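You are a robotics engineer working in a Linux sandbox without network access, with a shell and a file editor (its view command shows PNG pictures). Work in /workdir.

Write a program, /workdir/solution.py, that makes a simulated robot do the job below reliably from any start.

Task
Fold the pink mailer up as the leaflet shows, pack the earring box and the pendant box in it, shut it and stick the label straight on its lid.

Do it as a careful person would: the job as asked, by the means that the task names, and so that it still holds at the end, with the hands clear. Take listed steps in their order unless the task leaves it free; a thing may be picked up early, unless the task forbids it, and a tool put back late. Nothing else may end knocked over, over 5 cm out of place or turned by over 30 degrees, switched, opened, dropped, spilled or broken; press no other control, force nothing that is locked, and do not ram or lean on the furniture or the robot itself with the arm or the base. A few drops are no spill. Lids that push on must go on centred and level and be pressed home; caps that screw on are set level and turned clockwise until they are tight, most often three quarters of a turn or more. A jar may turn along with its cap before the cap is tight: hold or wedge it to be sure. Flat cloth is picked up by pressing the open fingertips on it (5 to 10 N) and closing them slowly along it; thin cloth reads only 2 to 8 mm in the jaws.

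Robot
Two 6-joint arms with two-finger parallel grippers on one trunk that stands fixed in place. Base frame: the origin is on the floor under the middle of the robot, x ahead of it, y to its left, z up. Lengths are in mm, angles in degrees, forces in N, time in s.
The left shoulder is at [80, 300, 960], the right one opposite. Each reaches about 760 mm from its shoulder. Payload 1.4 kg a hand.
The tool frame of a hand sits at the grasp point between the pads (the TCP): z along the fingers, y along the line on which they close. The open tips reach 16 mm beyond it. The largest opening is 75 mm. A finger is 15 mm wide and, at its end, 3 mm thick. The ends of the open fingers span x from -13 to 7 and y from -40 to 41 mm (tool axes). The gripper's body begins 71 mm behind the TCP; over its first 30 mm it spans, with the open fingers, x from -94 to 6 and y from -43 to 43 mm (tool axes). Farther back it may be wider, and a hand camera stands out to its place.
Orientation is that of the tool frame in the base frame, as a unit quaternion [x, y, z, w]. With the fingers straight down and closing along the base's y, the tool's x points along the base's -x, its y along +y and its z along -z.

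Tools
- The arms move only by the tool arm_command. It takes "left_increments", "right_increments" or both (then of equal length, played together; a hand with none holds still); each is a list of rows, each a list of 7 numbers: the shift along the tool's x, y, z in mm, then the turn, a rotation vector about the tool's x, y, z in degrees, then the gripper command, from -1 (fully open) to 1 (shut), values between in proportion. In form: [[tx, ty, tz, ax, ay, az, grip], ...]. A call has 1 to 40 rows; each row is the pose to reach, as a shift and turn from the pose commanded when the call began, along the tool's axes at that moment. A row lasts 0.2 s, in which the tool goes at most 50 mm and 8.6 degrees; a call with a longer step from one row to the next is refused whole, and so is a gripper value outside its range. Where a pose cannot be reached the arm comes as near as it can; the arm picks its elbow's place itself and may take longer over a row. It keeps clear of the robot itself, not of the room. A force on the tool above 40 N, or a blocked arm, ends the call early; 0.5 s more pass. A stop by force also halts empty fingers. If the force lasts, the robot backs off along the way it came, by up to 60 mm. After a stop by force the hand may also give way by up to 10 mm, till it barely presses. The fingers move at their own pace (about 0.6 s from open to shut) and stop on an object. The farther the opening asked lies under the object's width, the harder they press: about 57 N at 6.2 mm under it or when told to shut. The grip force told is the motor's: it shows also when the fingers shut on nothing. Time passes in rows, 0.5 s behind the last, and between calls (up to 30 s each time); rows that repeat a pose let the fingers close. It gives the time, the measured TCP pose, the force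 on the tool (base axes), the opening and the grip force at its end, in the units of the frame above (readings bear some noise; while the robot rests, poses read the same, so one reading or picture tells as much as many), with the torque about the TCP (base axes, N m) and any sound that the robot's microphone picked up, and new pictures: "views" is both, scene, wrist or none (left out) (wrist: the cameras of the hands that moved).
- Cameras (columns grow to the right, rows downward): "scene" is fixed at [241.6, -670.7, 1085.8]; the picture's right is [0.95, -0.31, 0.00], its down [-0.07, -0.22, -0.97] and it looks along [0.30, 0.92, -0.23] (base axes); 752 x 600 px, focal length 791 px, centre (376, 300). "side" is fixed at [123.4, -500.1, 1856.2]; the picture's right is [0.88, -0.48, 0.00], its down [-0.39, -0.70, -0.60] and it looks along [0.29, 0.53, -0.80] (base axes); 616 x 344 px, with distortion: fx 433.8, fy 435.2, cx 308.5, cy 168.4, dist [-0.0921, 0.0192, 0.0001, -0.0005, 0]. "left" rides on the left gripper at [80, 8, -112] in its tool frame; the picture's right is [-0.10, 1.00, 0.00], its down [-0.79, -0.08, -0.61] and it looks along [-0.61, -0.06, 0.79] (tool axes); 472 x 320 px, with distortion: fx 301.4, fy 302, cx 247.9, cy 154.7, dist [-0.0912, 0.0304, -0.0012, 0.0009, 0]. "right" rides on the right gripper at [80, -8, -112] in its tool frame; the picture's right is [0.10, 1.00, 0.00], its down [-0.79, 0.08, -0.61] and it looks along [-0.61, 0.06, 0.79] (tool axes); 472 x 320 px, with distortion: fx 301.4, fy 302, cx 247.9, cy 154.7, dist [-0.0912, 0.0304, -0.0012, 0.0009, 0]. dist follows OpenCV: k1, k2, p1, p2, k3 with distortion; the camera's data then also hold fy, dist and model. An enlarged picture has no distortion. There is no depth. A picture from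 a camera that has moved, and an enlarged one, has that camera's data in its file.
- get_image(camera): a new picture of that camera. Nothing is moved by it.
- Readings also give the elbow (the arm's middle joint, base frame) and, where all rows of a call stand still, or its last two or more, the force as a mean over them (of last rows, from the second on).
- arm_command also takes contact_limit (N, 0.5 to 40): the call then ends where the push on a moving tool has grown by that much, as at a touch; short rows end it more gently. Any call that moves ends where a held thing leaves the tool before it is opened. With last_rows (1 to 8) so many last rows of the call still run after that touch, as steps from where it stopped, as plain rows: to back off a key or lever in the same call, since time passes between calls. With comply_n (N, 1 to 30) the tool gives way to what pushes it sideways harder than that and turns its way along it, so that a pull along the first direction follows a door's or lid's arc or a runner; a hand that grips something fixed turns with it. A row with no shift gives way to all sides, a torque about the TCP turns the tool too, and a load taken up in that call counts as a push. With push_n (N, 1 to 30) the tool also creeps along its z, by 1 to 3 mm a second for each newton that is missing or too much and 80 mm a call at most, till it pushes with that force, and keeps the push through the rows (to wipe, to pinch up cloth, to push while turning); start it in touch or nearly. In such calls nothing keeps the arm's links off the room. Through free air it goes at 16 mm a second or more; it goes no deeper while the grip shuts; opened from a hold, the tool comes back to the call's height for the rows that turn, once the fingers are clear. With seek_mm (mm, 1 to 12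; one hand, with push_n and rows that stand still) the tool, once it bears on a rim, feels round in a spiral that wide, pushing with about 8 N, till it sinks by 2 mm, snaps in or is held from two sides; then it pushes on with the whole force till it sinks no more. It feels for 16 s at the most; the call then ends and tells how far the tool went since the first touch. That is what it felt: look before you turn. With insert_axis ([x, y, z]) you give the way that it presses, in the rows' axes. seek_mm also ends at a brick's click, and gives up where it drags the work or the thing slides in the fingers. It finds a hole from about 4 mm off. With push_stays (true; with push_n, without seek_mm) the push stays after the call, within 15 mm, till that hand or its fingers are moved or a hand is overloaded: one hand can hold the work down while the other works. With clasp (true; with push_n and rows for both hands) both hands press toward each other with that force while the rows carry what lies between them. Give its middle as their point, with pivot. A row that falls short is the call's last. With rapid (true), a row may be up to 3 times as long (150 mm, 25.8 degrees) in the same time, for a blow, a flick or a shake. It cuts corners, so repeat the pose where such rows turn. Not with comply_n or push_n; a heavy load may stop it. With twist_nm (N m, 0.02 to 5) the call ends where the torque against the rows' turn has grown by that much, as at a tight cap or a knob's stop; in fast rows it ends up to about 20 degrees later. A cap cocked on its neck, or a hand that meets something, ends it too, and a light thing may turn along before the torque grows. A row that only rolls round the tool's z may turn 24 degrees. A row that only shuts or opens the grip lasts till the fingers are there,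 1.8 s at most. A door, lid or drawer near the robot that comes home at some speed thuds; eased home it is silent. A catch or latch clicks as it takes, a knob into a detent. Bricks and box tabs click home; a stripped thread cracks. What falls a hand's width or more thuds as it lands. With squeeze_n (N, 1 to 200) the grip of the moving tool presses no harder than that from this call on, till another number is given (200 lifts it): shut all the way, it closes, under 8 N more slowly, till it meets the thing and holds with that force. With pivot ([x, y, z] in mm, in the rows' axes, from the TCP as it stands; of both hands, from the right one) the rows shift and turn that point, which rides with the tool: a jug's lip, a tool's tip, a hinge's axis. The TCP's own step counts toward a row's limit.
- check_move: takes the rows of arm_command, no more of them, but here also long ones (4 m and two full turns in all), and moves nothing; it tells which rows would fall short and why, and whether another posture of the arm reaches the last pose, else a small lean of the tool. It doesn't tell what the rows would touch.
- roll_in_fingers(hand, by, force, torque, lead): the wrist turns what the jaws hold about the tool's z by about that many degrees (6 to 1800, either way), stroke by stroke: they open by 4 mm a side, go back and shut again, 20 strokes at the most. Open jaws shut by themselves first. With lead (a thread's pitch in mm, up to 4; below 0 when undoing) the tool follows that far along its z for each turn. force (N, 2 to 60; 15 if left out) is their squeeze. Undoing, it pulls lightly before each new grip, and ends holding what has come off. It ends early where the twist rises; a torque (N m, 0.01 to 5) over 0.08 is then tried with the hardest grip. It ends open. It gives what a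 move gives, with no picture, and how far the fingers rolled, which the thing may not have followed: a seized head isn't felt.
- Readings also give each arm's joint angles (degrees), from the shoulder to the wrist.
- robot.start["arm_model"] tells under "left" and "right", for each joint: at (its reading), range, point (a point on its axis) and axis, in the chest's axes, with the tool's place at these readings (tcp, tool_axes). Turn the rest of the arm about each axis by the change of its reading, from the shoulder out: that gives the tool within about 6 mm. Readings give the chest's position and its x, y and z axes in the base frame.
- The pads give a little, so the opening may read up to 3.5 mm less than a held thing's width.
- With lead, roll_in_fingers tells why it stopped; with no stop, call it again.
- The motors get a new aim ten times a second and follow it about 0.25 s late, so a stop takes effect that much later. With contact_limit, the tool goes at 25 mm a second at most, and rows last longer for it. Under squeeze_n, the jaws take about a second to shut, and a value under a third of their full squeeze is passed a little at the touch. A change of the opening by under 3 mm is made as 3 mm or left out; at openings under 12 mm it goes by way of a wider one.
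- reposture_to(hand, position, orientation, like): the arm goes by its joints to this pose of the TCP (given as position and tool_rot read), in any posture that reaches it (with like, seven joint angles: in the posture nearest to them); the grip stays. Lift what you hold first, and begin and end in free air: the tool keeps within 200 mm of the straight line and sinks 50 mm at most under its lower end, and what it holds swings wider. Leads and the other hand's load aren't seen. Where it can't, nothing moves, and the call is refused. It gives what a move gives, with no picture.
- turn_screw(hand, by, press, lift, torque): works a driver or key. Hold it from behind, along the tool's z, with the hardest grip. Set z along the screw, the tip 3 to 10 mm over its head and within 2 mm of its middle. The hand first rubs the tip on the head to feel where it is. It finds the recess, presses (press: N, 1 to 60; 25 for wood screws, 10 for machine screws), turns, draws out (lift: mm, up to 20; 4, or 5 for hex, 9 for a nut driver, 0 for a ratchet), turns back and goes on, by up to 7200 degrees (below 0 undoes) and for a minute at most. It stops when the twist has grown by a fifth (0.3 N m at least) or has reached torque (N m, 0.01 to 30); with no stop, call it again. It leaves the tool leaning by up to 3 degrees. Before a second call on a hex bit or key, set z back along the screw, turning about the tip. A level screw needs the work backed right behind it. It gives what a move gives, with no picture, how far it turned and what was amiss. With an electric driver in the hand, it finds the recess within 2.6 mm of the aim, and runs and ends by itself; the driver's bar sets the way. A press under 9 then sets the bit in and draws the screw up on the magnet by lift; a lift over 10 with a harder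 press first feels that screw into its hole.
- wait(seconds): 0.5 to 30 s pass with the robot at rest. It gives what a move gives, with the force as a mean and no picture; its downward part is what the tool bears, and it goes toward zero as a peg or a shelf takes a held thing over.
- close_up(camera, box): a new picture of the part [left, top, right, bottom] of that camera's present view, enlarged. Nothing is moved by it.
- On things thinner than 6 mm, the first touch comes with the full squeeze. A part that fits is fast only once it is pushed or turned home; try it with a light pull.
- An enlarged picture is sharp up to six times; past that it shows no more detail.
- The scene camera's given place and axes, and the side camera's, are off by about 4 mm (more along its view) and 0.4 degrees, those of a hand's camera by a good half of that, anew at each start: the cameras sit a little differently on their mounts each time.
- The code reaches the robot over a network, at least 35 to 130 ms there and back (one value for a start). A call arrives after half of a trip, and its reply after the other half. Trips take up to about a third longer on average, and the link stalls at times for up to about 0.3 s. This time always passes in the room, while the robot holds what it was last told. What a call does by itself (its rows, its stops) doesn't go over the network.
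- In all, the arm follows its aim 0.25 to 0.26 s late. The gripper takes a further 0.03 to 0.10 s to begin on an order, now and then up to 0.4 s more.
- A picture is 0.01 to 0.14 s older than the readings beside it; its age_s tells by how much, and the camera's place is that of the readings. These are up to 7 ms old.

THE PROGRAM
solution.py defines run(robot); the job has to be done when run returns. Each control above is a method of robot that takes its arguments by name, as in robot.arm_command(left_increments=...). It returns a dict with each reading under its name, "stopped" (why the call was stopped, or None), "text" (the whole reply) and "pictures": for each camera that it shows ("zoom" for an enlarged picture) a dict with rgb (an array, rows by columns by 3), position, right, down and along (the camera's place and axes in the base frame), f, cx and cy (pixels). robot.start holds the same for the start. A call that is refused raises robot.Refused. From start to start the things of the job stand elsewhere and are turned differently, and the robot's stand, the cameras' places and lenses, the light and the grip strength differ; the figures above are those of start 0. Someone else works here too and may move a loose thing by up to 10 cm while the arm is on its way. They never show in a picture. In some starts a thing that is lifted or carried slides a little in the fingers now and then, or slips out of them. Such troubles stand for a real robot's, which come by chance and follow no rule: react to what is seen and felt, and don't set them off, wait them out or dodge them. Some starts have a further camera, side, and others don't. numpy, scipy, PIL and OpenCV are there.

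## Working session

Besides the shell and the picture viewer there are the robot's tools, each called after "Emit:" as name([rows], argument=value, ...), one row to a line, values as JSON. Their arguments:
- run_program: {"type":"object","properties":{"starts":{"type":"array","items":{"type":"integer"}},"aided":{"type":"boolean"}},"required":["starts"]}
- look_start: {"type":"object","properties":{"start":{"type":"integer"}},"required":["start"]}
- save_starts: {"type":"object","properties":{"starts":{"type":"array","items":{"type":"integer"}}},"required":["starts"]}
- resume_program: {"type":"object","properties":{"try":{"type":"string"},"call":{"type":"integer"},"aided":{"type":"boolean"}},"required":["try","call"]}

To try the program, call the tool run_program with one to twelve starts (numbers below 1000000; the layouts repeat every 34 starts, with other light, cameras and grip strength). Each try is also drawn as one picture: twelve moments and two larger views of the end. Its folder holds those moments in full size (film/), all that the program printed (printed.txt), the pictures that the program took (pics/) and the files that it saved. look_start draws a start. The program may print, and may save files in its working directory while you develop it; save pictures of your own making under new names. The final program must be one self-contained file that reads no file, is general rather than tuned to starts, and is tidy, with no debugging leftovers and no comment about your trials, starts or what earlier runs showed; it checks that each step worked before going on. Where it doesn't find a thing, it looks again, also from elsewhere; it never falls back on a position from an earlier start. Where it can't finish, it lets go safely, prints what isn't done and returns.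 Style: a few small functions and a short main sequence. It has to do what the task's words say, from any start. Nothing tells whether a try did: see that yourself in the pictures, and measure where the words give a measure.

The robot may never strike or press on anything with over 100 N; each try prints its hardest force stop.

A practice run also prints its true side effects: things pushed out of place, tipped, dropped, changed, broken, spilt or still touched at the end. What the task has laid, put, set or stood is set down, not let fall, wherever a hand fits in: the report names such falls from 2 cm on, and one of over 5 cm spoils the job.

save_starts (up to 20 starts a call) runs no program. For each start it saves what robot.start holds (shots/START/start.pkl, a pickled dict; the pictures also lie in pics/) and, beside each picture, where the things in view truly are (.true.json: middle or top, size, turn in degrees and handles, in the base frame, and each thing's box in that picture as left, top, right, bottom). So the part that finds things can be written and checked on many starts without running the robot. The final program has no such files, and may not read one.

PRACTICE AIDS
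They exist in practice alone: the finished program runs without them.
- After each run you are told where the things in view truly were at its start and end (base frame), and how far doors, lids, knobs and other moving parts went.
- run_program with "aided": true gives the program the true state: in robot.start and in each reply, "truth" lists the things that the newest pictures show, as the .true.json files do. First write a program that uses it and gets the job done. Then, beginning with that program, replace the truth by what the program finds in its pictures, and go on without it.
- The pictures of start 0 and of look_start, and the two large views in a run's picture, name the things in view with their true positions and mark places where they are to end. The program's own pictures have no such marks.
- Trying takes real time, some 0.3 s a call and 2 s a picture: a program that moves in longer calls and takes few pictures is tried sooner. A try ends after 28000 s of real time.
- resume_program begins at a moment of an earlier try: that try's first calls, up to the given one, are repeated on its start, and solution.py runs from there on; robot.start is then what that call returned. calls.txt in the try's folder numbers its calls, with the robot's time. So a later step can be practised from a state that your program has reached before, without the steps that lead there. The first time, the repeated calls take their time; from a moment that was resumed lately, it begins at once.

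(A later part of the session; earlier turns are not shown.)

```bash
cd /workdir && wc -l src/*.py && cat src/a_arm.py
```

```text
  303 src/a_arm.py
  337 src/b_see.py
   53 src/base0.py
  295 src/c_fold.py
  149 src/d_plan.py
   36 src/dev0.py
   28 src/dev1.py
   65 src/dev2.py
  242 src/e_job.py
 1508 total
import re
from copy import copy
from dataclasses import dataclass, field, replace
from functools import cached_property, partial
from itertools import product, takewhile

import cv2
import numpy as np
from scipy import ndimage, sparse
from scipy.optimize import least_squares
from scipy.sparse.csgraph import dijkstra
from scipy.spatial import cKDTree
from scipy.spatial.transform import Rotation

HANDS = ('left', 'right')
TABLE = 740.0
X, Y, Z = np.eye(3)
JOINTS = [0, 1, 3, 4, 5, 6]
STIFFNESS = np.array([80, 80, 80, 10, 10, 10.0])
FRICTION_LAG = np.array([0.25, 1.1, 0.75, 0.9, 0.7, 0.75])
STRAIGHT_ELBOW = 33
WRIST = np.array([-44.05, 0, -166.3])
SHOULDER, UPPER_ARM, FOREARM, WRIST_LINK, WRIST_MOTOR = 40.9 + 20j, 264, 245 + 60j, 74, 74 - 70j
SAG = np.array([0, 0.2, 0.25, 0, 0, 0])
BACKLASH = np.array([0.19, 0.04, 0.02, 0.1, 0.1, 0.08])
DROOP = np.array([0, 0.0012, 0.001, 0.0043, 0.006, 0.002])
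HAND_MIDDLE = np.array([-30, 0, -90])


class Mishap(Exception):
    """Something did not go as meant."""


def unit(v):
    v = np.asarray(v, float)
    return v / np.linalg.norm(v, axis=-1, keepdims=True)


def turn(axis, degrees):
    return cv2.Rodrigues(np.asarray(axis, float) * np.radians(degrees))[0]


def turn_of(R):
    return Rotation.from_matrix(R[:3, :3]).as_rotvec(degrees=True)


def pose(position=(0, 0, 0), R=np.eye(3)):
    T = np.eye(4)
    T[:3, :3], T[:3, 3] = R, position
    return T


def lying(x, y, yaw, height=0):
    return pose((x, y, TABLE + height), turn(Z, yaw))


def place_of(frame):
    return np.array([*frame[:2, 3], np.degrees(np.arctan2(frame[1, 0], frame[0, 0]))])


def nudge(change):
    return pose(change[:3], turn(change[3:], 1))


def own(frame, arm):
    """The frame with its first axis toward the arm's own side."""
    return frame @ np.diag([arm.side, 1, 1, 1])


def inverse(T):
    return pose(-T[:3, :3].T @ T[:3, 3], T[:3, :3].T)


def apply(T, points):
    return np.asarray(points, float) @ T[:3, :3].T + T[:3, 3]


def shifted(T, shift):
    return pose(T[:3, 3] + shift, T[:3, :3])


def between(A, B, t):
    return pose(A[:3, 3] * (1 - t) + B[:3, 3] * t, A[:3, :3] @ turn(turn_of(inverse(A) @ B), t))


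def apart(A, B):
    return np.linalg.norm(A[:3, 3] - B[:3, 3]), np.linalg.norm(turn_of(inverse(A) @ B))


def pointing(heading, pitch, roll=0):
    """Tool axes with the fingers raised by pitch from straight down toward heading."""
    return turn(Z, heading) @ turn(Y, -pitch) @ np.diag([-1.0, 1, -1]) @ turn(Z, roll)


@dataclass
class Way:
    """A waypoint: the point tip of the tool lies at point and pushes with push. speed is in mm a row, None for brisk."""
    point: np.ndarray
    R: np.ndarray
    opening: float
    tip: np.ndarray
    push: np.ndarray = field(default_factory=lambda: np.zeros(3))
    speed: float = None

    @property
    def tool(self):
        return pose(self.point - self.R @ self.tip, self.R)

    def backed(self, up, back=0):
        """The waypoint so far above this one and back along the fingers, with no push."""
        return replace(self, point=self.point + up * Z - back * self.R[:, 2], push=np.zeros(3), speed=None)

    def above(self, height):
        return self.backed(max(0, TABLE + height - self.point[2]))

    def carried(self, motion, **changes):
        return replace(self, point=apply(motion, self.point), R=motion[:3, :3] @ self.R, **changes)


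def way(frame, point, R, opening=0, finger=0, push=(0, 0, 0), speed=None):
    """A waypoint of a fingertip, given in a frame. In a mirrored frame it is the mirror image."""
    flip = np.sign(np.linalg.det(frame))
    return Way(apply(frame, point), frame[:3, :3] @ R @ np.diag([1, flip, 1]), opening,
               np.array([6.5, flip * finger * opening / 2, 16]), frame[:3, :3] @ push, speed)


class Arm:
    """One arm's kinematics, with the errors of its joints' zeros (offsets) and of its mounting (base)."""

    def __init__(self, name, start):
        model, chest = start['arm_model'][name], np.array(start['chest position'])
        self.name = name
        self.side = 1 if name == 'right' else -1
        self.zero = np.array(model['at'])[JOINTS]
        self.points = np.array(model['point'])[JOINTS] + chest
        self.axes = unit(np.array(model['axis'])[JOINTS])
        self.low, self.high = np.array(model['range'])[JOINTS].T
        self.low[2] = STRAIGHT_ELBOW
        self.tool = pose(np.array(model['tcp']) + chest, Rotation.from_matrix(np.transpose(model['tool_axes'])).as_matrix())
        self.offsets, self.base = np.zeros(6), np.eye(4)
        self.read(start)
        self.aim, self.trend = self.joints, np.zeros(6)
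        self.start_afresh(min(75.0, self.width))

    def read(self, reply):
        self.joints = np.array(reply[self.name + '_joint angles'])[JOINTS]
        self.width, self.squeeze = reply[self.name + '_width'], reply[self.name + '_grip_force']

    def start_afresh(self, opening):
        self.goal = self.links + self.offsets
        self.at = Way(self.pose[:3, 3], self.pose[:3, :3], opening, np.zeros(3))

    def droop(self, joints):
        T, points, axes = self.chain(joints)
        return -DROOP * np.cross(axes, apply(T, HAND_MIDDLE) - points)[:, 2]

    @property
    def links(self):
        """The joint angles as read, with what the gears give."""
        return self.joints + self.droop(self.joints) + BACKLASH * np.tanh(5 * (self.joints - self.aim))

    @property
    def pose(self):
        return self.forward(self.links + self.offsets)

    @property
    def fingertip(self):
        return apply(self.pose, self.at.tip)

    def chain(self, joints):
        R, t, points, axes = self.base[:3, :3], self.base[:3, 3], np.empty((6, 3)), np.empty((6, 3))
        for i, angle in enumerate(joints - self.zero):
            points[i], axes[i] = R @ self.points[i] + t, R @ self.axes[i]
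            R = R @ turn(self.axes[i], angle)
            t = points[i] - R @ self.points[i]
        return pose(t, R) @ self.tool, points, axes

    def forward(self, joints):
        return self.chain(joints)[0]

    def solve(self, tools):
        """The true joint angles for tool poses, and how many degrees they keep from their limits."""
        tools = inverse(self.base) @ tools
        x, y, z = np.moveaxis(tools[..., :3, :] @ (*WRIST, 1) - self.points[0], -1, 0)
        heading = np.arctan2(y, x)
        level = np.moveaxis(tools[..., 0, :3] + 1j * tools[..., 1, :3], -1, 0) * np.exp(-1j * heading)
        pitch = np.arctan2(-level[2].real, -tools[..., 2, 2])
        side, roll = -np.arcsin(level[2].imag), np.arctan2(level[0].imag, level[1].imag)
        span = z + 1j * np.hypot(x, y) - SHOULDER + WRIST_LINK * np.exp(1j * pitch)
        bend = np.arccos(np.clip((abs(span) ** 2 - UPPER_ARM ** 2 - abs(FOREARM) ** 2) / (2 * UPPER_ARM * abs(FOREARM)), -1, 1))
        shoulder = np.angle(span / (UPPER_ARM + abs(FOREARM) * np.exp(1j * bend)))
        elbow = bend + np.angle(FOREARM)
        joints = np.degrees(np.stack([self.side * heading, shoulder, elbow, pitch - shoulder - elbow + np.pi,
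                                      self.side * side + np.pi / 2, self.side * roll], -1))
        return joints, np.minimum(joints - self.offsets - self.low, self.high + self.offsets - joints).min(-1)

    def forearm(self, joints):
        """Points from the elbow to the wrist's motor."""
        heading, shoulder, elbow, wrist = np.exp(1j * np.radians(np.moveaxis(joints[..., None, :4] * (self.side, 1, 1, 1), -1, 0)))
        beyond = FOREARM.conjugate() * np.array([0.4, 0.6, 0.8, 1, 1]) + wrist * WRIST_MOTOR * np.array([0, 0, 0, 0, 1])
        span = SHOULDER + shoulder * (UPPER_ARM + elbow * beyond)
        return apply(self.base, self.points[0] + np.stack([span.imag * heading.real, span.imag * heading.imag, span.real], -1))

    def rows(self, start, end):
        """The rows between two waypoints. The tip goes straight and the hand turns as the joints would."""
        first, last = self.solve(np.array([start.tool, end.tool]))[0]
        size = max(np.linalg.norm(end.point - apply(start.tool, end.tip)), 0.5 * abs(end.opening - start.opening))
        least = max(apart(start.tool, end.tool)[1] / 4.5, abs(last - first).max() / 8, np.linalg.norm(end.push - start.push) / 2.5)
        if end.speed:
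            shares = np.linspace(0, 1, int(max(size / end.speed, least)) + 2)
        else:
            shares = 0.5 - 0.5 * np.cos(np.linspace(0, np.pi, int(max(0.9 * np.sqrt(size), size / 23, least)) + 2))
        return [Way(start.point + t * (end.point - start.point), self.forward(first + t * (last - first))[:3, :3],
                    start.opening + t * (end.opening - start.opening), start.tip + t * (end.tip - start.tip),
                    start.push + t * (end.push - start.push)) for t in shares[1:-1]] + [end]

    def aim_for(self, joints, row):
        """The joint command that takes the soft, sticky arm to the true angles joints with the row's push."""
        self.trend = np.clip(self.trend + (joints - self.goal) / 0.1, -1, 1)
        self.goal, self.at = joints, row
        T, points, axes = self.chain(joints)
        give = np.degrees(np.cross(axes, apply(T, row.tip) - points) @ row.push / 1000 / STIFFNESS)
        give /= max(1, *np.divide(apart(T, self.forward(joints + give)), (70, 13)))
        aim = joints - self.offsets - self.droop(joints) + (FRICTION_LAG + BACKLASH) * self.trend - SAG + give
        return np.r_[np.clip(aim, self.low + 0.5, self.high - 0.5), row.opening]

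    def follow(self, ways):
        for end in ways:
            for row in self.rows(self.at, end):
                joints, room = self.solve(row.tool)
                if room < 1:
                    unreachable(self, row, joints, room)
                yield self.aim_for(joints, row)


class Body:
    def __init__(self, robot):
        self.robot = robot
        self.left, self.right = self.arms = [Arm(hand, robot.start) for hand in HANDS]

    def hear(self, reply):
        for arm in self.arms:
            arm.read(reply)
        self.reply = reply

    def send(self, aims, **options):
        """Plays rows of joint commands and openings, by arm."""
        rows = {arm: [np.r_[arm.aim, aims[arm][0][6]]] for arm in aims}
        for k in range(max(map(len, aims.values()))):
            ends = {arm: (rows[arm][-1], aim[min(k, len(aim) - 1)]) for arm, aim in aims.items()}
            size = max(max(np.divide(apart(arm.forward(a[:6]), arm.forward(b[:6])), (44, 7.6))) for arm, (a, b) in ends.items())
            for arm in aims:
                rows[arm] += list(np.linspace(*ends[arm], int(size) + 2)[1:])
        for first in range(1, max(map(len, rows.values())), 40):
            call = {}
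            for arm in aims:
                part, back = rows[arm][first:first + 40], inverse(arm.forward(arm.aim))
                steps = [(back @ arm.forward(row[:6]), np.clip(1 - row[6] / 37.5, -1, 1)) for row in part]
                call[arm.name + '_increments'] = [np.r_[T[:3, 3], turn_of(T), grip].tolist() for T, grip in steps]
                arm.aim = part[-1][:6]
            self.hear(self.robot.arm_command(**call, **options))
            if stop := self.reply['stopped']:
                return self.after_stop(stop, {arm: rows[arm][first:] for arm in aims}, options)

    def after_stop(self, stop, rows, options):
        """Card that flicks off a finger ends a call just as a lost load does. The move goes on; the fingers' width tells which it was."""
        note(stop)
        rest = {arm: [np.r_[arm.aim, arm.at.opening]] for arm in self.arms}
        for arm in self.arms:
            arm.aim = arm.joints
        if slip := re.search(r'row (\d+).*held thing', stop):
            return self.send({**rest, **{arm: rows[arm][int(slip[1]) - 1:] for arm in rows}}, **options)
        for arm in self.arms:
            arm.trend = np.zeros(6)
            arm.start_afresh(arm.at.opening)
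        raise Mishap(stop)

    def go(self, arm, *ways, **options):
        self.send({arm: list(arm.follow(ways))}, **options)

    def together(self, frame, point, R):
        """Both arms at once, to mirrored waypoints."""
        self.send({arm: list(arm.follow([way(own(frame, arm), point, R)])) for arm in self.arms})

    def hop(self, arm, end, height=110):
        """Over everything to a waypoint."""
        self.go(arm, replace(arm.at, push=np.zeros(3)), arm.at.above(height), end.above(height), end)

    def park(self, arm, mailer):
        """To the place beside the mailer from where the hand's camera sees all of it."""
        frame = lying(*np.clip(mailer[:2, 3], (390, -90), (500, 110)), -90)
        self.hop(arm, way(own(frame, arm), (240, -80, 150), pointing(122, 38)))

    def wait(self, seconds):
        self.hear(self.robot.wait(seconds=seconds))

    def feel(self, arm, thinnest, thickest):
        if not thinnest <= arm.width <= thickest:
            raise Mishap(f'the {arm.name} fingers stand {arm.width} mm apart')

    def pair(self, side):
        """The arm of a side and the other one."""
        return self.arms[::-side]
```

```bash
cd /workdir && cat src/b_see.py
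```

```text
def mirrored(half):
    return half + [(-u, v) for u, v in reversed(half)]


def cut_blank():
    """The panels by name: the panel each hangs on, the direction and distance of its crease, and its corners when flat."""
    panels = {'floor': (None, Y, 0, mirrored([(80.8, -51), (80.8, 51)])),
              'front': ('floor', -Y, 51, mirrored([(78.4, -108.3), (78.4, -51)])),
              'back': ('floor', Y, 51, mirrored([(78.4, 51), (78.4, 109.4)])),
              'lid': ('back', Y, 109.4, mirrored([(72.5, 109.4), (72.5, 209)])),
              'tuck': ('lid', Y, 209, mirrored([(68.8, 209), (68.8, 246), (62, 258), (50, 263)]))}
    ear = [(78.4, 51), (121, 51), (125.5, 57), (125.5, 92), (100, 107), (78.4, 108)]
    for side in (1, -1):
        for name, parent, corners in (
                ('wall', 'floor', [(80.8, -51.8), (138.8, -51.8), (138.8, 51.8), (80.8, 51.8)]),
                ('rim', ('wall', side), [(138.8, -49), (143.6, -49), (143.6, 49), (138.8, 49)]),
                ('lining', ('rim', side), [(143.6, -48.8), (200.3, -46), (200.3, 46), (143.6, 48.8)]),
                ('front ear', 'front', [(u, -v) for u, v in ear]),
                ('back ear', 'back', ear),
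                ('wing', 'lid', [(72.5, 110), (90, 115.8), (108, 133.3), (122.6, 154.3), (122.6, 187.5), (72.5, 205)])):
            panels[name, side] = parent, side * X, corners[0][0], [(side * u, v) for u, v in corners]
    return panels


PANELS = cut_blank()


def folded(angles):
    """The panels' corners in the mailer's frame, with its creases at these angles."""
    frames, faces = {None: pose(0.75 * Z)}, []
    for name, (parent, out, distance, corners) in PANELS.items():
        frames[name] = frames[parent] @ pose(distance * out, turn(np.cross(out, Z), angles.get(name, 0))) @ pose(-distance * out)
        faces.append(apply(frames[name], np.c_[(corners + corners[-1:] * 4)[:8], np.zeros(8)]))
    return np.array(faces)


def cuboid(width, length, height):
    square = np.array([(1, -1, 0), (1, 1, 0), (-1, 1, 0), (-1, -1, 0)]) * (width / 2, length / 2, 0)
    sides = [[a, b, b + height * Z, a + height * Z] for a, b in zip(square, np.roll(square, 1, 0))]
    return np.array([square + height * Z] + sides * (height > 0))


def rim_points(faces, count):
    return np.linspace(faces, np.roll(faces, 1, 1), count, endpoint=False).reshape(-1, 3)


def outside(polygons, points):
    """How far points lie outside the nearest of some convex polygons."""
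    corners = polygons[..., 0] + 1j * polygons[..., 1]
    edges = np.roll(corners, 1, 1) - corners
    edges *= np.where((corners.conj() * edges).imag.sum(1, keepdims=True) < 0, 1, -1)
    across = (((points[..., 0] + 1j * points[..., 1])[..., None, None] - corners) * edges.conj()).imag
    return np.where(abs(edges) > 1e-6, across / (abs(edges) + 1e-9), -np.inf).max(-1).min(-1)


def signed_distance(mask):
    return np.where(mask, 0.5 - ndimage.distance_transform_edt(mask), ndimage.distance_transform_edt(~mask) - 0.5)


def sample(image, pixels):
    return ndimage.map_coordinates(image, np.moveaxis(pixels, -1, 0)[::-1], order=1, mode='nearest', output=float)


def painted(shape, polygons):
    image = np.zeros(shape, np.uint8)
    for polygon in polygons:
        cv2.fillConvexPoly(image, cv2.convexHull(np.int32(np.clip(polygon, -9000, 9000) * 16)), 1, shift=4)
    return image > 0


BLANK_MAP = ndimage.gaussian_filter(signed_distance(painted((1600, 1600), [2 * f[:, :2] + 800 for f in folded({})])), 1) / 2


def off_blank(frame, points):
    """How far points lie outside the flat blank."""
    return sample(BLANK_MAP, 2 * apply(inverse(frame), points)[..., :2] + 800)


def grown(mask, pixels):
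    return cv2.dilate(np.uint8(mask), cv2.getStructuringElement(cv2.MORPH_ELLIPSE, (2 * pixels + 1,) * 2)) > 0


def border(mask, least):
    """The pixels round the patches of a mask that have at least this area, moved out to its very edge."""
    contours = cv2.findContours(np.uint8(mask), cv2.RETR_EXTERNAL, cv2.CHAIN_APPROX_NONE)[0]
    pixels = np.vstack([np.zeros((0, 2), int)] + [c[:, 0] for c in contours if cv2.contourArea(c) > least])
    pixels = pixels[((pixels > 1) & (pixels < np.subtract(mask.shape[::-1], 2))).all(1)]
    inward = np.stack([cv2.Sobel(np.float32(mask), -1, *axis, ksize=5)[pixels[:, 1], pixels[:, 0]] for axis in ((1, 0), (0, 1))], -1)
    return pixels - 0.15 * unit(inward + 1e-6)


def thinned(points, most):
    return points[::len(points) // most + 1]


@dataclass(eq=False)
class Camera:
    """A camera: the arm that it rides on, how far it is off its given place, how it shows the table and where the gripper."""
    name: str
    arm: Arm = None
    error: np.ndarray = field(default_factory=lambda: np.zeros(6))
    grey: np.ndarray = None
    gripper: np.ndarray = None


class View:
    """One picture and the geometry of its camera."""

    def __init__(self, camera, picture):
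        self.camera = camera
        self.rgb = cv2.GaussianBlur(np.float32(picture['rgb']), (0, 0), 0.8)
        self.shape = self.rgb.shape[:2]
        self.lens = np.array([[picture['f'], 0, picture['cx']], [0, picture.get('fy', picture['f']), picture['cy']], [0, 0, 1]])
        self.distortion = np.array(picture.get('dist', np.zeros(5)), float)
        self.given = pose(picture['position'], Rotation.from_matrix(np.transpose([picture[k] for k in ('right', 'down', 'along')])).as_matrix())
        if arm := camera.arm:
            self.links, self.given = arm.links, inverse(arm.forward(arm.joints)) @ arm.base @ self.given
        self.locate()

    def locate(self):
        self.place = self.given @ nudge(self.camera.error)
        if arm := self.camera.arm:
            self.place = arm.forward(self.links + arm.offsets) @ self.place

    def pixels(self, points):
        x, y, z = np.moveaxis(apply(inverse(self.place), points), -1, 0)
        x, y = x / np.maximum(z, 5), y / np.maximum(z, 5)
        k1, k2, p1, p2, _ = self.distortion
        r = np.minimum(x * x + y * y, 1.5)
        stretch = 1 + k1 * r + k2 * r * r + 2 * p1 * np.clip(y, -1, 1) + 2 * p2 * np.clip(x, -1, 1)
        return np.stack([x * stretch + p2 * r, y * stretch + p1 * r], -1) * self.lens.diagonal()[:2] + self.lens[:2, 2]

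    def rays(self, pixels):
        return np.c_[cv2.undistortPoints(pixels[:, None].astype(float), self.lens, self.distortion)[:, 0], np.ones(len(pixels))]

    def ground(self, rays, height):
        rays = rays @ self.place[:3, :3].T
        return self.place[:3, 3] + rays * ((TABLE + height - self.place[2, 3]) / np.minimum(rays[:, 2:], -0.01))

    def at(self, image, points):
        """What an image of this view holds at a grid of points; 0 outside the picture."""
        return cv2.remap(np.float32(image), np.float32(self.pixels(points)), None, cv2.INTER_LINEAR)

    @cached_property
    def tones(self):
        return np.moveaxis(self.rgb / self.camera.grey, -1, 0)

    @cached_property
    def pink(self):
        r, g, b = self.tones
        return (r - g > 0.05 + 0.1 * g) & (b > 0.88 * g) & (b - g < 0.55 * (r - g))

    @cached_property
    def purple(self):
        r, g, b = self.tones
        return (b - g > 0.05 + 0.2 * g) & (r > g) & (b > r)

    @cached_property
    def dark(self):
        return (self.tones.max(0) < 0.55) & ~self.pink & ~self.purple

    @cached_property
    def lightness(self):
        """How light each pixel is against its wider surroundings."""
        light = self.rgb.min(-1)
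        return light / cv2.medianBlur(np.uint8(np.where(self.dark, np.median(light[~self.dark]), light)), 151).clip(1)

    @cached_property
    def white(self):
        return self.lightness > 1.15

    @cached_property
    def black(self):
        return self.dark & (self.lightness < 0.6) & ~self.camera.gripper

    @cached_property
    def plain(self):
        smooth = cv2.GaussianBlur(np.log(self.rgb + 10), (0, 0), 1)
        return (cv2.morphologyEx(smooth, cv2.MORPH_GRADIENT, np.ones((5, 5))).max(-1) < 0.12) & ~self.dark


CELL = 5
GRID = np.stack(np.meshgrid(np.arange(0, 950, CELL), np.arange(-650, 650, CELL), TABLE, indexing='ij'), -1)[:, :, 0]


def learn_camera(camera, views):
    views = [view for view in views if view.camera is camera]
    colours = np.vstack([view.at(view.rgb, GRID[80:125, 60:210]).reshape(-1, 3) for view in views])
    colours = colours[np.ptp(colours, axis=1) < 0.17 * colours.max(1)]
    camera.grey = np.median(colours[colours[:, 1] > 0.65 * np.percentile(colours[:, 1], 85)], axis=0)
    camera.gripper = grown(np.mean([view.dark for view in views], axis=0) > 0.75, 5) & bool(camera.arm)


def share(views, colour, height=0):
    """For each cell at this height over the table, the share of the hands' views in which it has a colour."""
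    points, views = GRID + height * Z, [view for view in views if view.camera.arm]
    weights = [view.at(~view.camera.gripper, points) * (unit(view.place[:3, 3] - points)[..., 2] - 0.25).clip(0) for view in views]
    return sum(weight * view.at(getattr(view, colour), points) for view, weight in zip(views, weights)) / (sum(weights) + 0.02)


class Sighting:
    """The outline of a thing's colour in one view, within reach of where its faces are thought to be."""

    def __init__(self, view, colour, faces, reach):
        self.view = view
        self.scale = np.linalg.norm(faces[0, 0] - view.place[:3, 3]) / view.lens[0, 0]
        mask = ndimage.binary_fill_holes(getattr(view, colour))
        hidden = view.camera.gripper | (view.purple & ~mask)
        if colour == 'pink':
            hidden |= ndimage.binary_opening(view.dark, iterations=2)
        hidden[[0, -1]] = hidden[:, [0, -1]] = True
        self.distances = signed_distance(mask | grown(hidden, 3)).clip(0)
        pixels = border(mask, 400 / self.scale ** 2)
        near = outside(view.pixels(faces), pixels) * self.scale < reach
        self.pixels = thinned(pixels[near & (sample(grown(hidden, 5), pixels) == 0)], 200)

    def misses(self, faces):
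        return self.scale * np.r_[outside(self.view.pixels(faces), self.pixels), sample(self.distances, self.view.pixels(rim_points(faces, 3)))]


@dataclass(eq=False)
class Thing:
    """A box of a size or, with no size, the mailer with its creases at angles."""
    name: str
    colour: str
    size: tuple = None
    height: float = 0
    frame: np.ndarray = None
    angles: dict = field(default_factory=dict)
    seen: dict = field(default_factory=dict)

    def shape(self, angles=()):
        return cuboid(*self.size) if self.size else folded({**self.angles, **dict(angles)})

    @property
    def faces(self):
        return apply(self.frame, self.shape())

    def spot(self, views):
        """Finds the thing roughly, as a patch of its colour and outline anywhere on the table."""
        shape = self.shape()
        reach = int(abs(shape).max() / CELL) + 10
        points = CELL * (np.indices((2 * reach + 1,) * 2).transpose(1, 2, 0) - reach)
        off = outside(shape[:1] if self.size else shape, points)
        flower = (np.linalg.norm(points, axis=-1) < 9) & (self.colour == 'black')
        pattern = np.float32((2.0 * (off < 1) - (off < 18) - 4 * flower) / (off < 1).sum())
        evidence, yaws = np.float32(share(views, self.colour, self.height + shape[0, 0, 2])), range(0, 360, 6)
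        scores = np.array([cv2.filter2D(evidence, -1, ndimage.rotate(pattern, yaw, reshape=False, order=1)) for yaw in yaws])
        k, i, j = np.unravel_index(scores.argmax(), scores.shape)
        note(f'spot {self.name} {scores.max():.2f}')
        if scores.max() < 0.25:
            raise Mishap(f'the {self.name} is not in sight')
        self.frame = lying(*GRID[i, j, :2], yaws[k], self.height)

    def search(self, views):
        """Finds the thing roughly within a hand's width of where it was."""
        sightings, shape = [Sighting(view, self.colour, self.faces, 130) for view in views], self.shape()
        shifts = range(-110, 111, 20)
        self.frame = min((self.frame @ nudge((x, y, 0, 0, 0, yaw)) for x, y, yaw in product(shifts, shifts, range(-30, 31, 15))),
                         key=lambda frame: sum(abs(s.misses(apply(frame, shape))).clip(0, 30).sum() for s in sightings))

    def fit(self, views, folds=()):
        """Fits place and creases to the outlines, if it can. The creases in folds may have gone to those angles."""
        folds = dict(folds)
        creases = list({**self.angles, **folds})
        spread = np.array([10, 10, 5] + [25 if crease in folds else 5 for crease in creases])

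        def faces(x):
            return apply(lying(*x[:3], self.height), self.shape(zip(creases, x[3:])))

        def misses(x):
            now = faces(x)
            return [sighting.misses(now) for sighting in sightings]

        def refine(guess):
            change = 0.0 * spread
            for scale in (6, 1.5):
                result = least_squares(lambda d: np.r_[softened(np.concatenate(misses(guess + d * spread)), scale), 2 * d],
                                       change, max_nfev=15, ftol=1e-4)
                change = result.x
            return result.cost, list(guess + change * spread)
        before, after = (np.r_[place_of(self.frame), [{**self.angles, **new}.get(crease, 0) for crease in creases]] for new in ({}, folds))
        guesses = np.linspace(after, before, 3 if folds else 1)
        sightings = [Sighting(view, self.colour, np.vstack([faces(guess) for guess in guesses]), 10 if self.size else 25) for view in views]
        x = min(map(refine, guesses))[1]
        found = sum(len(sighting.pixels) for sighting in sightings) > 100 + 3 * np.sum(abs(np.concatenate(misses(x))) > 4.5)
        note(f'fit {self.name[:4]} {sum(len(sighting.pixels) for sighting in sightings)} {np.sum(abs(np.concatenate(misses(x))) > 4.5)}')
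        if found:
            self.frame, self.seen = lying(*x[:3], self.height), dict(zip(creases, x[3:]))
            self.angles.update({crease: angle if self.seen[crease] / angle > 0.75 else self.seen[crease] for crease, angle in folds.items()})
        return found

    def follow(self, views, folds=()):
        if self.fit(views, folds):
            return True
        self.search(views)
        return self.fit(views, folds)


def calibrate(views, blank):
    """Fits the joints' offsets, the cameras' errors and the blank's place to the blank's outline in all views.

    Gives that place and the share of the outline that it explains."""
    edges, blank_spot = {}, pose(blank[:3, 3])
    for view in views:
        pixels = border(view.pink, 1500)
        pixels = pixels[sample(grown(~grown(~view.dark & ~view.purple, 2), 7), pixels) == 0]
        if len(pixels) > 50:
            edges[view] = view.rays(thinned(pixels, 150))
    cameras = list(dict.fromkeys(view.camera for view in views))
    arms = [camera.arm for camera in cameras if camera.arm]
    spread = np.array([(0.7, 0.7, 0.7, 4, 2, 4), (14, 7, 4, 0.3, 1, 0)] * len(arms)
                      + [np.multiply((3, 3, 6, 0.4, 0.4, 0.4), 0.55 if camera.arm else 1) for camera in cameras])

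    def misses(x):
        rows = iter(x[3:].reshape(-1, 6) * spread)
        for arm in arms:
            arm.offsets, arm.base = next(rows), blank_spot @ nudge(next(rows)) @ inverse(blank_spot)
        for camera in cameras:
            camera.error = next(rows)
        for view in views:
            view.locate()
        return off_blank(lying(*x[:3]), np.vstack([view.ground(rays, 1.2) for view, rays in edges.items()]))
    x = np.r_[place_of(blank), np.zeros(spread.size)]
    first = abs(misses(x)) < 60
    for scale in (12, 4, 1):
        near = abs(misses(x)) < 4 * scale
        x = least_squares(lambda x: np.r_[softened(misses(x)[near], scale), 2.5 * scale ** 0.5 * x[3:]], x, max_nfev=25, ftol=1e-5).x
    note(f'calibrated {np.mean(abs(misses(x)[first]) < 2.5):.2f}')
    return lying(*x[:3]), np.mean(abs(misses(x)[first]) < 2.5)


def softened(misses, scale):
    """Misses whose squares grow ever more slowly beyond scale."""
    return np.sign(misses) * scale * np.sqrt(np.log1p((misses / scale) ** 2))
```

```bash
cd /workdir && cat src/c_fold.py
```

```text
INNER = 1
FLIP = np.diag([1, -1, 1, 1])
LABEL_PLACE = pose((25, 8, 57))


def ahead(pitch, lean=0):
    return turn(Y, lean) @ pointing(90, pitch)


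def spoke(angle):
    return np.array([np.cos(np.radians(angle)), 0, np.sin(np.radians(angle))])


def press(body, arm, frame, u, v, R, force):
    body.hop(arm, way(frame, (u, v, 12), R))
    body.go(arm, way(frame, (u, v, 1), R, speed=2.5), way(frame, (u, v, 1), R, push=-force * Z, speed=3))


def pinch(body, arm, grip, up=45, back=25):
    """Takes a standing wall between the fingers and shuts them on it."""
    body.hop(arm, grip.backed(up, back))
    body.go(arm, grip, *[replace(grip, opening=0, speed=4)] * 4)
    body.feel(arm, 0.5, 9)


def let_go(body, arm, up=55, back=25, opening=32):
    body.go(arm, arm.at.backed(0), *[replace(arm.at.backed(0), opening=opening, speed=4)] * 2)
    body.go(arm, arm.at.backed(up, back))


def pry(body, arm, hinge, radius, pitch):
    """Lifts a flat flap by the friction of a fingertip on its edge and gets under it. The flap lies along the first axis of hinge."""
    R = ahead(pitch, -12)
    body.hop(arm, way(hinge, (radius + 10, 0, 10), R))
    body.go(arm, way(hinge, (radius + 9, 0, 2), R, speed=3), way(hinge, (radius + 8, 0, -1), R, push=-3 * Z, speed=2.5),
            *[way(hinge, (radius - 2, 0, -1), R, push=(-5.5, 0, -3), speed=2)] * 2)
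    body.note('edge', hinge, arm)
    body.go(arm, way(hinge, (radius - 2, 0, -1), R, push=(-3.5, 0, -3), speed=2),
            *(way(hinge, radius * spoke(a), ahead(pitch, min(-12, -4 - 0.65 * a)), push=-3.5 * spoke(a) + (a > 3) * spoke(a + 90), speed=3)
              for a in range(3, 40, 9)))
    body.note('pried', hinge, arm)
    body.go(arm, way(hinge, (radius + 18) * spoke(33), R, speed=6))
    R = ahead(pitch, 2)
    body.go(arm, way(hinge, (radius + 22) * spoke(25), R), way(hinge, (radius + 14, 0, 8), R),
            way(hinge, (radius + 11, 0, 2), R, speed=2.5), way(hinge, (radius - 2, 0, 2), R, push=-2.5 * X, speed=3))


def slip_under(body, arm, helper, hinge, under, width=162, angle=8, force=3, hold=5):
    """Gets a finger under a flat flap: the other hand rocks the mailer up about its edge, width behind the hinge, and down again."""
    edge, held = hinge @ pose(-width * X), helper.at
    body.hop(arm, under.carried(pose(30 * hinge[:3, 0]), speed=None))
    body.go(helper, held.carried(edge @ pose(R=turn(Y, -angle)) @ inverse(edge), push=-force * Z, speed=3))
    body.go(arm, under)
    body.go(helper, replace(held, push=-hold * Z, speed=3))
    body.note('under', hinge, arm)


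def crease(body, arm, hinge, radius, pitch, seconds, effort):
    """From under a flap, turns it right over and presses it flat, so that it springs back to upright."""
    body.go(arm, *(way(hinge, radius * spoke(a) - 10 * spoke(max(a, 90)), ahead(pitch, a / 8), speed=4 + a / 40,
                       push=-np.clip(5 - a / 15, 0, 2.5) * spoke(a) + (0.5 + effort * a / 160) * spoke(a + 90)) for a in np.linspace(20, 160, 13)))
    R = ahead(pitch, 20)
    body.go(arm, way(hinge, (14 - radius, 0, 4), R, push=-6 * Z, speed=3))
    body.note('flat', hinge, arm)
    body.wait(seconds)
    body.go(arm, *(way(hinge, (radius - 8) * spoke(a), R, speed=8) for a in (150, 120, 90)), way(hinge, (radius + 10) * spoke(65), R, speed=8))


def pinch_fold(body, arm, hinge, start, pitch):
    """Leads a flap round its upright hinge with one finger and pinches it flat. It turns from the first axis to the second."""
    def at(x, y, opening, speed=8):
        return way(hinge, (x, y, 0), pointing(180, pitch), opening, finger=-1, speed=speed)
    body.hop(arm, at(*start, 0, None))
    body.go(arm, at(32, -21, 0), at(35, 6, 20), at(22, 26, 40), at(2, 33, 46), at(-16, 29, 40))
    body.go(arm, at(-24, 15, 22), *[at(-26, 0, 0)] * 3)
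    body.note('flat %.1f' % arm.width)
    body.go(arm, at(-22, 21, 26), at(-3, 31, 42), at(22, 26, 50))
    body.go(arm, arm.at.above(110))


def on_back_ear(frame, angle, point, R, opening, **more):
    """A grip on a back ear, with the back wall at an angle."""
    return way(frame, np.array([77.5, 51, 1]) + turn(X, angle) @ (0, *point), R, opening, **more)


def on_front_wall(frame):
    return way(frame, (50, -50, 40), pointing(180, 45), 34)


def on_side_wall(frame, pitch=45):
    return way(frame, (78.4, -22, 28), ahead(pitch), 36)


def crease_back_ear(body, mailer, side, pitch, across, facing, heading, v, slant):
    arm, helper = body.pair(side)
    frame = own(mailer, arm) @ np.diag([across, 1, 1, 1])
    hinge = frame @ pose((78.4, 70, 0)) @ np.diag([1, facing, 1, 1])
    press(body, helper, frame, -50, v, pointing(heading, slant), 15)
    pry(body, arm, hinge, 47.1, pitch)
    crease(body, arm, hinge, 47.1, max(pitch, 30), 0.5, 0.7)
    body.park(arm, mailer)
    return {('back ear', side * across): 90}


def crease_other_back_ear(body, mailer, side):
    arm, helper = body.pair(side)
    hinge = own(mailer, arm) @ pose((78.4, 74, 0))
    pinch(body, helper, on_front_wall(own(mailer, helper)))
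    slip_under(body, arm, helper, hinge, way(hinge, (38, 0, 6), ahead(35, 15), speed=6))
    crease(body, arm, hinge, 47.1, 35, 0.5, 0.7)
    body.park(arm, mailer)
    let_go(body, helper)
    return {('back ear', side): 90}


def crease_front_wall(body, mailer, side):
    """The other hand holds the standing back ear so low and so far forward that its fingertips also keep the floor down."""
    arm, helper = body.pair(side)
    hinge = own(mailer, arm) @ pose((30, -51, 0), turn(Z, -90)) @ FLIP
    grip = way(own(mailer, helper), (77.5, 40, 1), ahead(15), 26, push=-3 * Z, speed=2.5)
    body.hop(helper, grip.backed(10))
    body.go(helper, grip, *[replace(grip, opening=0)] * 4)
    body.note('held %.1f' % helper.width, own(mailer, helper), helper)
    body.feel(helper, 0.5, 9)
    slip_under(body, arm, helper, hinge, way(hinge, (48, 0, 7), ahead(32, 15), speed=6), 314, 7, 0, 11)
    crease(body, arm, hinge, 57.3, 32, 4, 2)
    body.park(arm, mailer)
    let_go(body, helper)
    return {'front': 92, ('front ear', 1): -40, ('front ear', -1): -40}


def fold_front_ear(body, mailer, side):
    arm, helper = body.pair(side)
    pinch(body, helper, on_front_wall(own(mailer, helper)))
    pinch_fold(body, arm, own(mailer, arm) @ pose((78.4, -51, 25)), (14, -44), 45)
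    let_go(body, helper)
    return {('front ear', side): 90}


def raise_back_wall(body, mailer, side):
    """Turns the back wall up by one ear and then the other, and locks it with a side wall."""
    first, second = body.pair(side)
    for arm, point, angles, pitch in ((first, (25, 14), (0, 48), 8), (second, (16, 24), (48, 92), -42)):
        frame = own(mailer, arm)
        pinch(body, arm, on_back_ear(frame, angles[0], point, ahead(pitch + angles[0]), 34))
        if arm is second:
            let_go(body, first)
            body.park(first, mailer)
        body.go(arm, *(on_back_ear(frame, a, point, ahead(pitch + a), 0, speed=5) for a in np.linspace(*angles, 5)[1:]))
    body.go(second, on_back_ear(frame, 86, point, ahead(pitch + 86), 0, speed=5))
    body.note('back up')
    return {'back': 84, **roll_side_wall(body, mailer, side)}


def roll_other_wall(body, mailer, side):
    helper = body.pair(side)[1]
    pinch(body, helper, on_side_wall(own(mailer, helper), 40))
    return roll_side_wall(body, mailer, side)


def roll_side_wall(body, mailer, side):
    """With the mailer in the other hand, lifts a side wall, rolls it over the ears and seats its tab."""
    arm, helper = body.pair(side)
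    hinge = own(mailer, arm) @ pose(80.8 * X)

    def at(u, z, lean, opening, speed=6, **more):
        return way(hinge, (u, 0, z), ahead(40, lean), opening, INNER, speed=speed, **more)
    slip_under(body, arm, helper, hinge, at(111, 8, 22, 0))
    body.go(arm, at(108, 24, 22, 0), at(98, 44, 22, 0), at(81, 63, 22, 0), at(56, 79, 22, 0), at(13, 89, 22, 25), at(-26, 83, 22, 48),
            at(-43, 62, 20, 52), at(-39, 38, 15, 46))
    body.note('roll')
    body.go(helper, helper.at.backed(0))
    body.go(arm, at(-33, 22, 5, 40), at(-24, 12, 0, 30, 4), at(-24, 12, 0, 30))
    for _ in range(2):
        body.note('spring %.1f' % arm.squeeze)
        body.go(arm, at(-6, 14, 0, 9, 3), *[at(-2.4, 14, 0, 0)] * 4)
        body.note('pinched %.1f' % arm.width)
        body.go(arm, *[at(-2.4, 14, 0, 0)] * 3, at(-2.4, 8, 0, 0, 1, push=-6 * Z), squeeze_n=2)
        body.go(arm, *[at(-2.4, 8, 0, 0)] * 3, squeeze_n=200)
        body.note('seated %.1f' % arm.width)
        body.go(arm, *[at(-22, 12, 0, 30, 4)] * 3)
    body.note('spring %.1f' % arm.squeeze)
    body.go(arm, at(-22, 70, 0, 32))
    let_go(body, helper)
    return {('wall', side): 90, ('rim', side): 83, ('lining', side): 97}


def lid_frame(mailer, angle):
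    """The lid's hinge, with the third axis along the lid and the second out of its outer face."""
    return mailer @ pose((0, 51, 0.75), turn(X, -8)) @ pose((0, 0, 58.4), turn(X, angle))


def fold_wing(body, mailer, side):
    arm, helper = body.pair(side)
    hinge = lid_frame(own(mailer, arm), 8) @ pose((72.5, 0, 62)) @ FLIP
    body.hop(arm, way(hinge, (90, -25, 0), pointing(180, 55)))
    pinch(body, helper, way(lid_frame(own(mailer, helper), 8), (42, 0, 83), pointing(180, 53), 60), 5, 95)
    pinch_fold(body, arm, hinge, (70, -25), 55)
    let_go(body, helper, 5, 95)
    return {('wing', side): 90, 'lid': 0}


def bend_tuck(body, mailer, side):
    """Creases the tuck flap and the lid only so far that both keep their spring."""
    arm, helper = body.pair(side)

    def at(lid, angle, back=0, down=0, opening=0):
        tuck = lid_frame(own(mailer, arm), lid) @ pose((0, 0, 99.6), turn(X, angle))
        return replace(way(tuck, (48, 0, 30), pointing(180, 50), opening, speed=5), push=mailer[:3, :3] @ (0, back, -down))
    body.hop(arm, at(0, 0, opening=60).backed(5, 60))
    pinch(body, helper, on_front_wall(own(mailer, helper)))
    body.go(helper, replace(helper.at, push=-7 * Z))
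    pinch(body, arm, at(0, 0, opening=60), 5, 60)
    body.go(arm, at(-12, 20, 3.4, 1), at(-24, 55, 3.4, 2), at(-34, 102, 3.3, 3))
    body.note('tuck bent')
    body.go(arm, at(-12, 70, 0.5, 0.5), at(5, 62, -1), at(22, 54, -1.2), at(3, 58))
    let_go(body, arm, 0, 50, 24)
    body.park(arm, mailer)
    let_go(body, helper, 30, 50)
    return {'tuck': 50, 'lid': 0}


def shut_lid(body, mailer, side):
    """Shuts the lid with the fingers astride its front crease: one bends the tuck flap, the other leads the lid."""
    arm = body.pair(side)[0]

    def astride(front, rear, force, speed=4):
        lean = np.degrees(np.arctan2(*np.subtract(rear, front)[:0:-1]))
        return way(own(mailer, arm), front, turn(X, lean) @ pointing(180, 54), np.linalg.norm(np.subtract(rear, front)), 1, -force * Z, speed)

    def at(hinge, lid, angle, on_tuck, on_lid, clear=0, force=3.3, speed=4):
        top = pose((0, hinge, 59), turn(X, lid))
        return astride(apply(top @ pose((0, 0, 99.6), turn(X, angle)), (0, 1, on_tuck)), apply(top, (0, 1 + clear, on_lid)), force, speed)
    body.hop(arm, at(59, -6, 54, 42, 116, 19, 0, None), 205)
    for stage in ((58, 6, 64, 41, 92, 11, 0.8), (54, 16, 78, 38, 79, 0, 1.2), (51, 26, 96, 36, 66, 0, 2.3), (52, 40, 108, 34, 60, 0, 2.8),
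                  (52, 55, 112, 31, 56), (52, 70, 112, 28, 54), (52, 80, 108, 18, 52)):
        body.go(arm, at(*stage))
        body.note(stage[1:3])
    body.go(arm, astride((0, -52, 76), (0, -5, 67), 3.3))
    body.go(arm, astride((0, -55, 66), (0, -12, 59), 4), astride((0, -45, 62), (0, -30, 59), 5))
    body.go(arm, arm.at.backed(0), replace(arm.at.backed(70), speed=4))
    return {'lid': 97, 'tuck': 82}


def on_box(frame, height, R, opening, **more):
    return way(frame, (0, 2, height + abs(R[2, 1]) * max(opening, 48) / 2), R, opening, **more)


def pick_box(body, frame, R):
    body.hop(body.left, on_box(frame, 35, R, 75), 80)
    body.go(body.left, on_box(frame, 8, R, 75, speed=5), on_box(frame, 3, R, 75, speed=2.5), *[on_box(frame, 3, R, 0, speed=8)] * 3, squeeze_n=25)
    body.go(body.left, on_box(frame, 28, R, 0, speed=8))
    body.feel(body.left, 43, 53)


def set_box_down(body, frame, R):
    body.go(body.left, on_box(frame, 28, R, 0, speed=8))
    body.feel(body.left, 43, 53)
    body.go(body.left, on_box(frame, 4, R, 0, speed=2.5, push=-2 * Z), *[on_box(frame, 4, R, 58, speed=20)] * 4)
    body.go(body.left, body.left.at.above(80), squeeze_n=200)


def put_box_in(body, mailer, place, R):
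    body.hop(body.left, on_box(mailer @ pose((-170, -15, 0)) @ place, 85, R, 0), 85)
    body.go(body.left, on_box(mailer @ pose((0, -12, 0)) @ place, 85, R, 0), on_box(mailer @ place, 70, R, 0))
    set_box_down(body, mailer @ place, R)


def on_label(frame, grip, v, z, pitch, opening, **more):
    """The fingers lie in the label's plane with the axes grip, and are then tipped down to a pitch."""
    return way(frame, (9.5 * grip[0, 0], v, z), turn(X, pitch - 90) @ grip, opening, **more)


def peel_label(body, label, grip, pitch):
    arm = body.right
    body.hop(arm, on_label(label, grip, -56, 4, pitch, 28), 100)
    body.go(arm, on_label(label, grip, -25, 1, pitch, 28, speed=5))
    body.go(arm, *[on_label(label, grip, -25, 1, pitch, 0, speed=4)] * 4)
    body.go(arm, on_label(label, grip, -22, 20, pitch, 0, speed=3), on_label(label, grip, -12, 70, pitch, 0, speed=5))


def stick_label(body, mailer, grip):
    """Lays the label on the lid from its far end, and holds it there with the other hand while the fingers draw out."""
    arm, helper, place = body.right, body.left, mailer @ LABEL_PLACE
    body.hop(arm, on_label(place, grip, -10, 80, 50, 0), 137)
    body.go(arm, on_label(place, grip, -5, 52, 50, 0), on_label(place, grip, -5, 45, 50, 0, speed=2))
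    body.go(arm, *(on_label(place, grip, 40 - 63 * spoke(a)[0], 63 * spoke(a)[2], 50 + (45 - a) / 8, 0, speed=3) for a in (35, 25, 15, 5)))
    for v in (30, 12):
        press(body, helper, place, 0, v, pointing(-30, 60), 10)
    body.go(arm, *[on_label(place, grip, -20, 9, 50, 12, speed=4)] * 3)
    body.go(arm, *(on_label(place, grip, v, z, 35, 12, speed=2) for v, z in ((-30, 10), (-62, 10), (-66, 30))))
    body.park(helper, mailer)
    press(body, arm, place, 0, -32, pointing(110, 25), 6)
```

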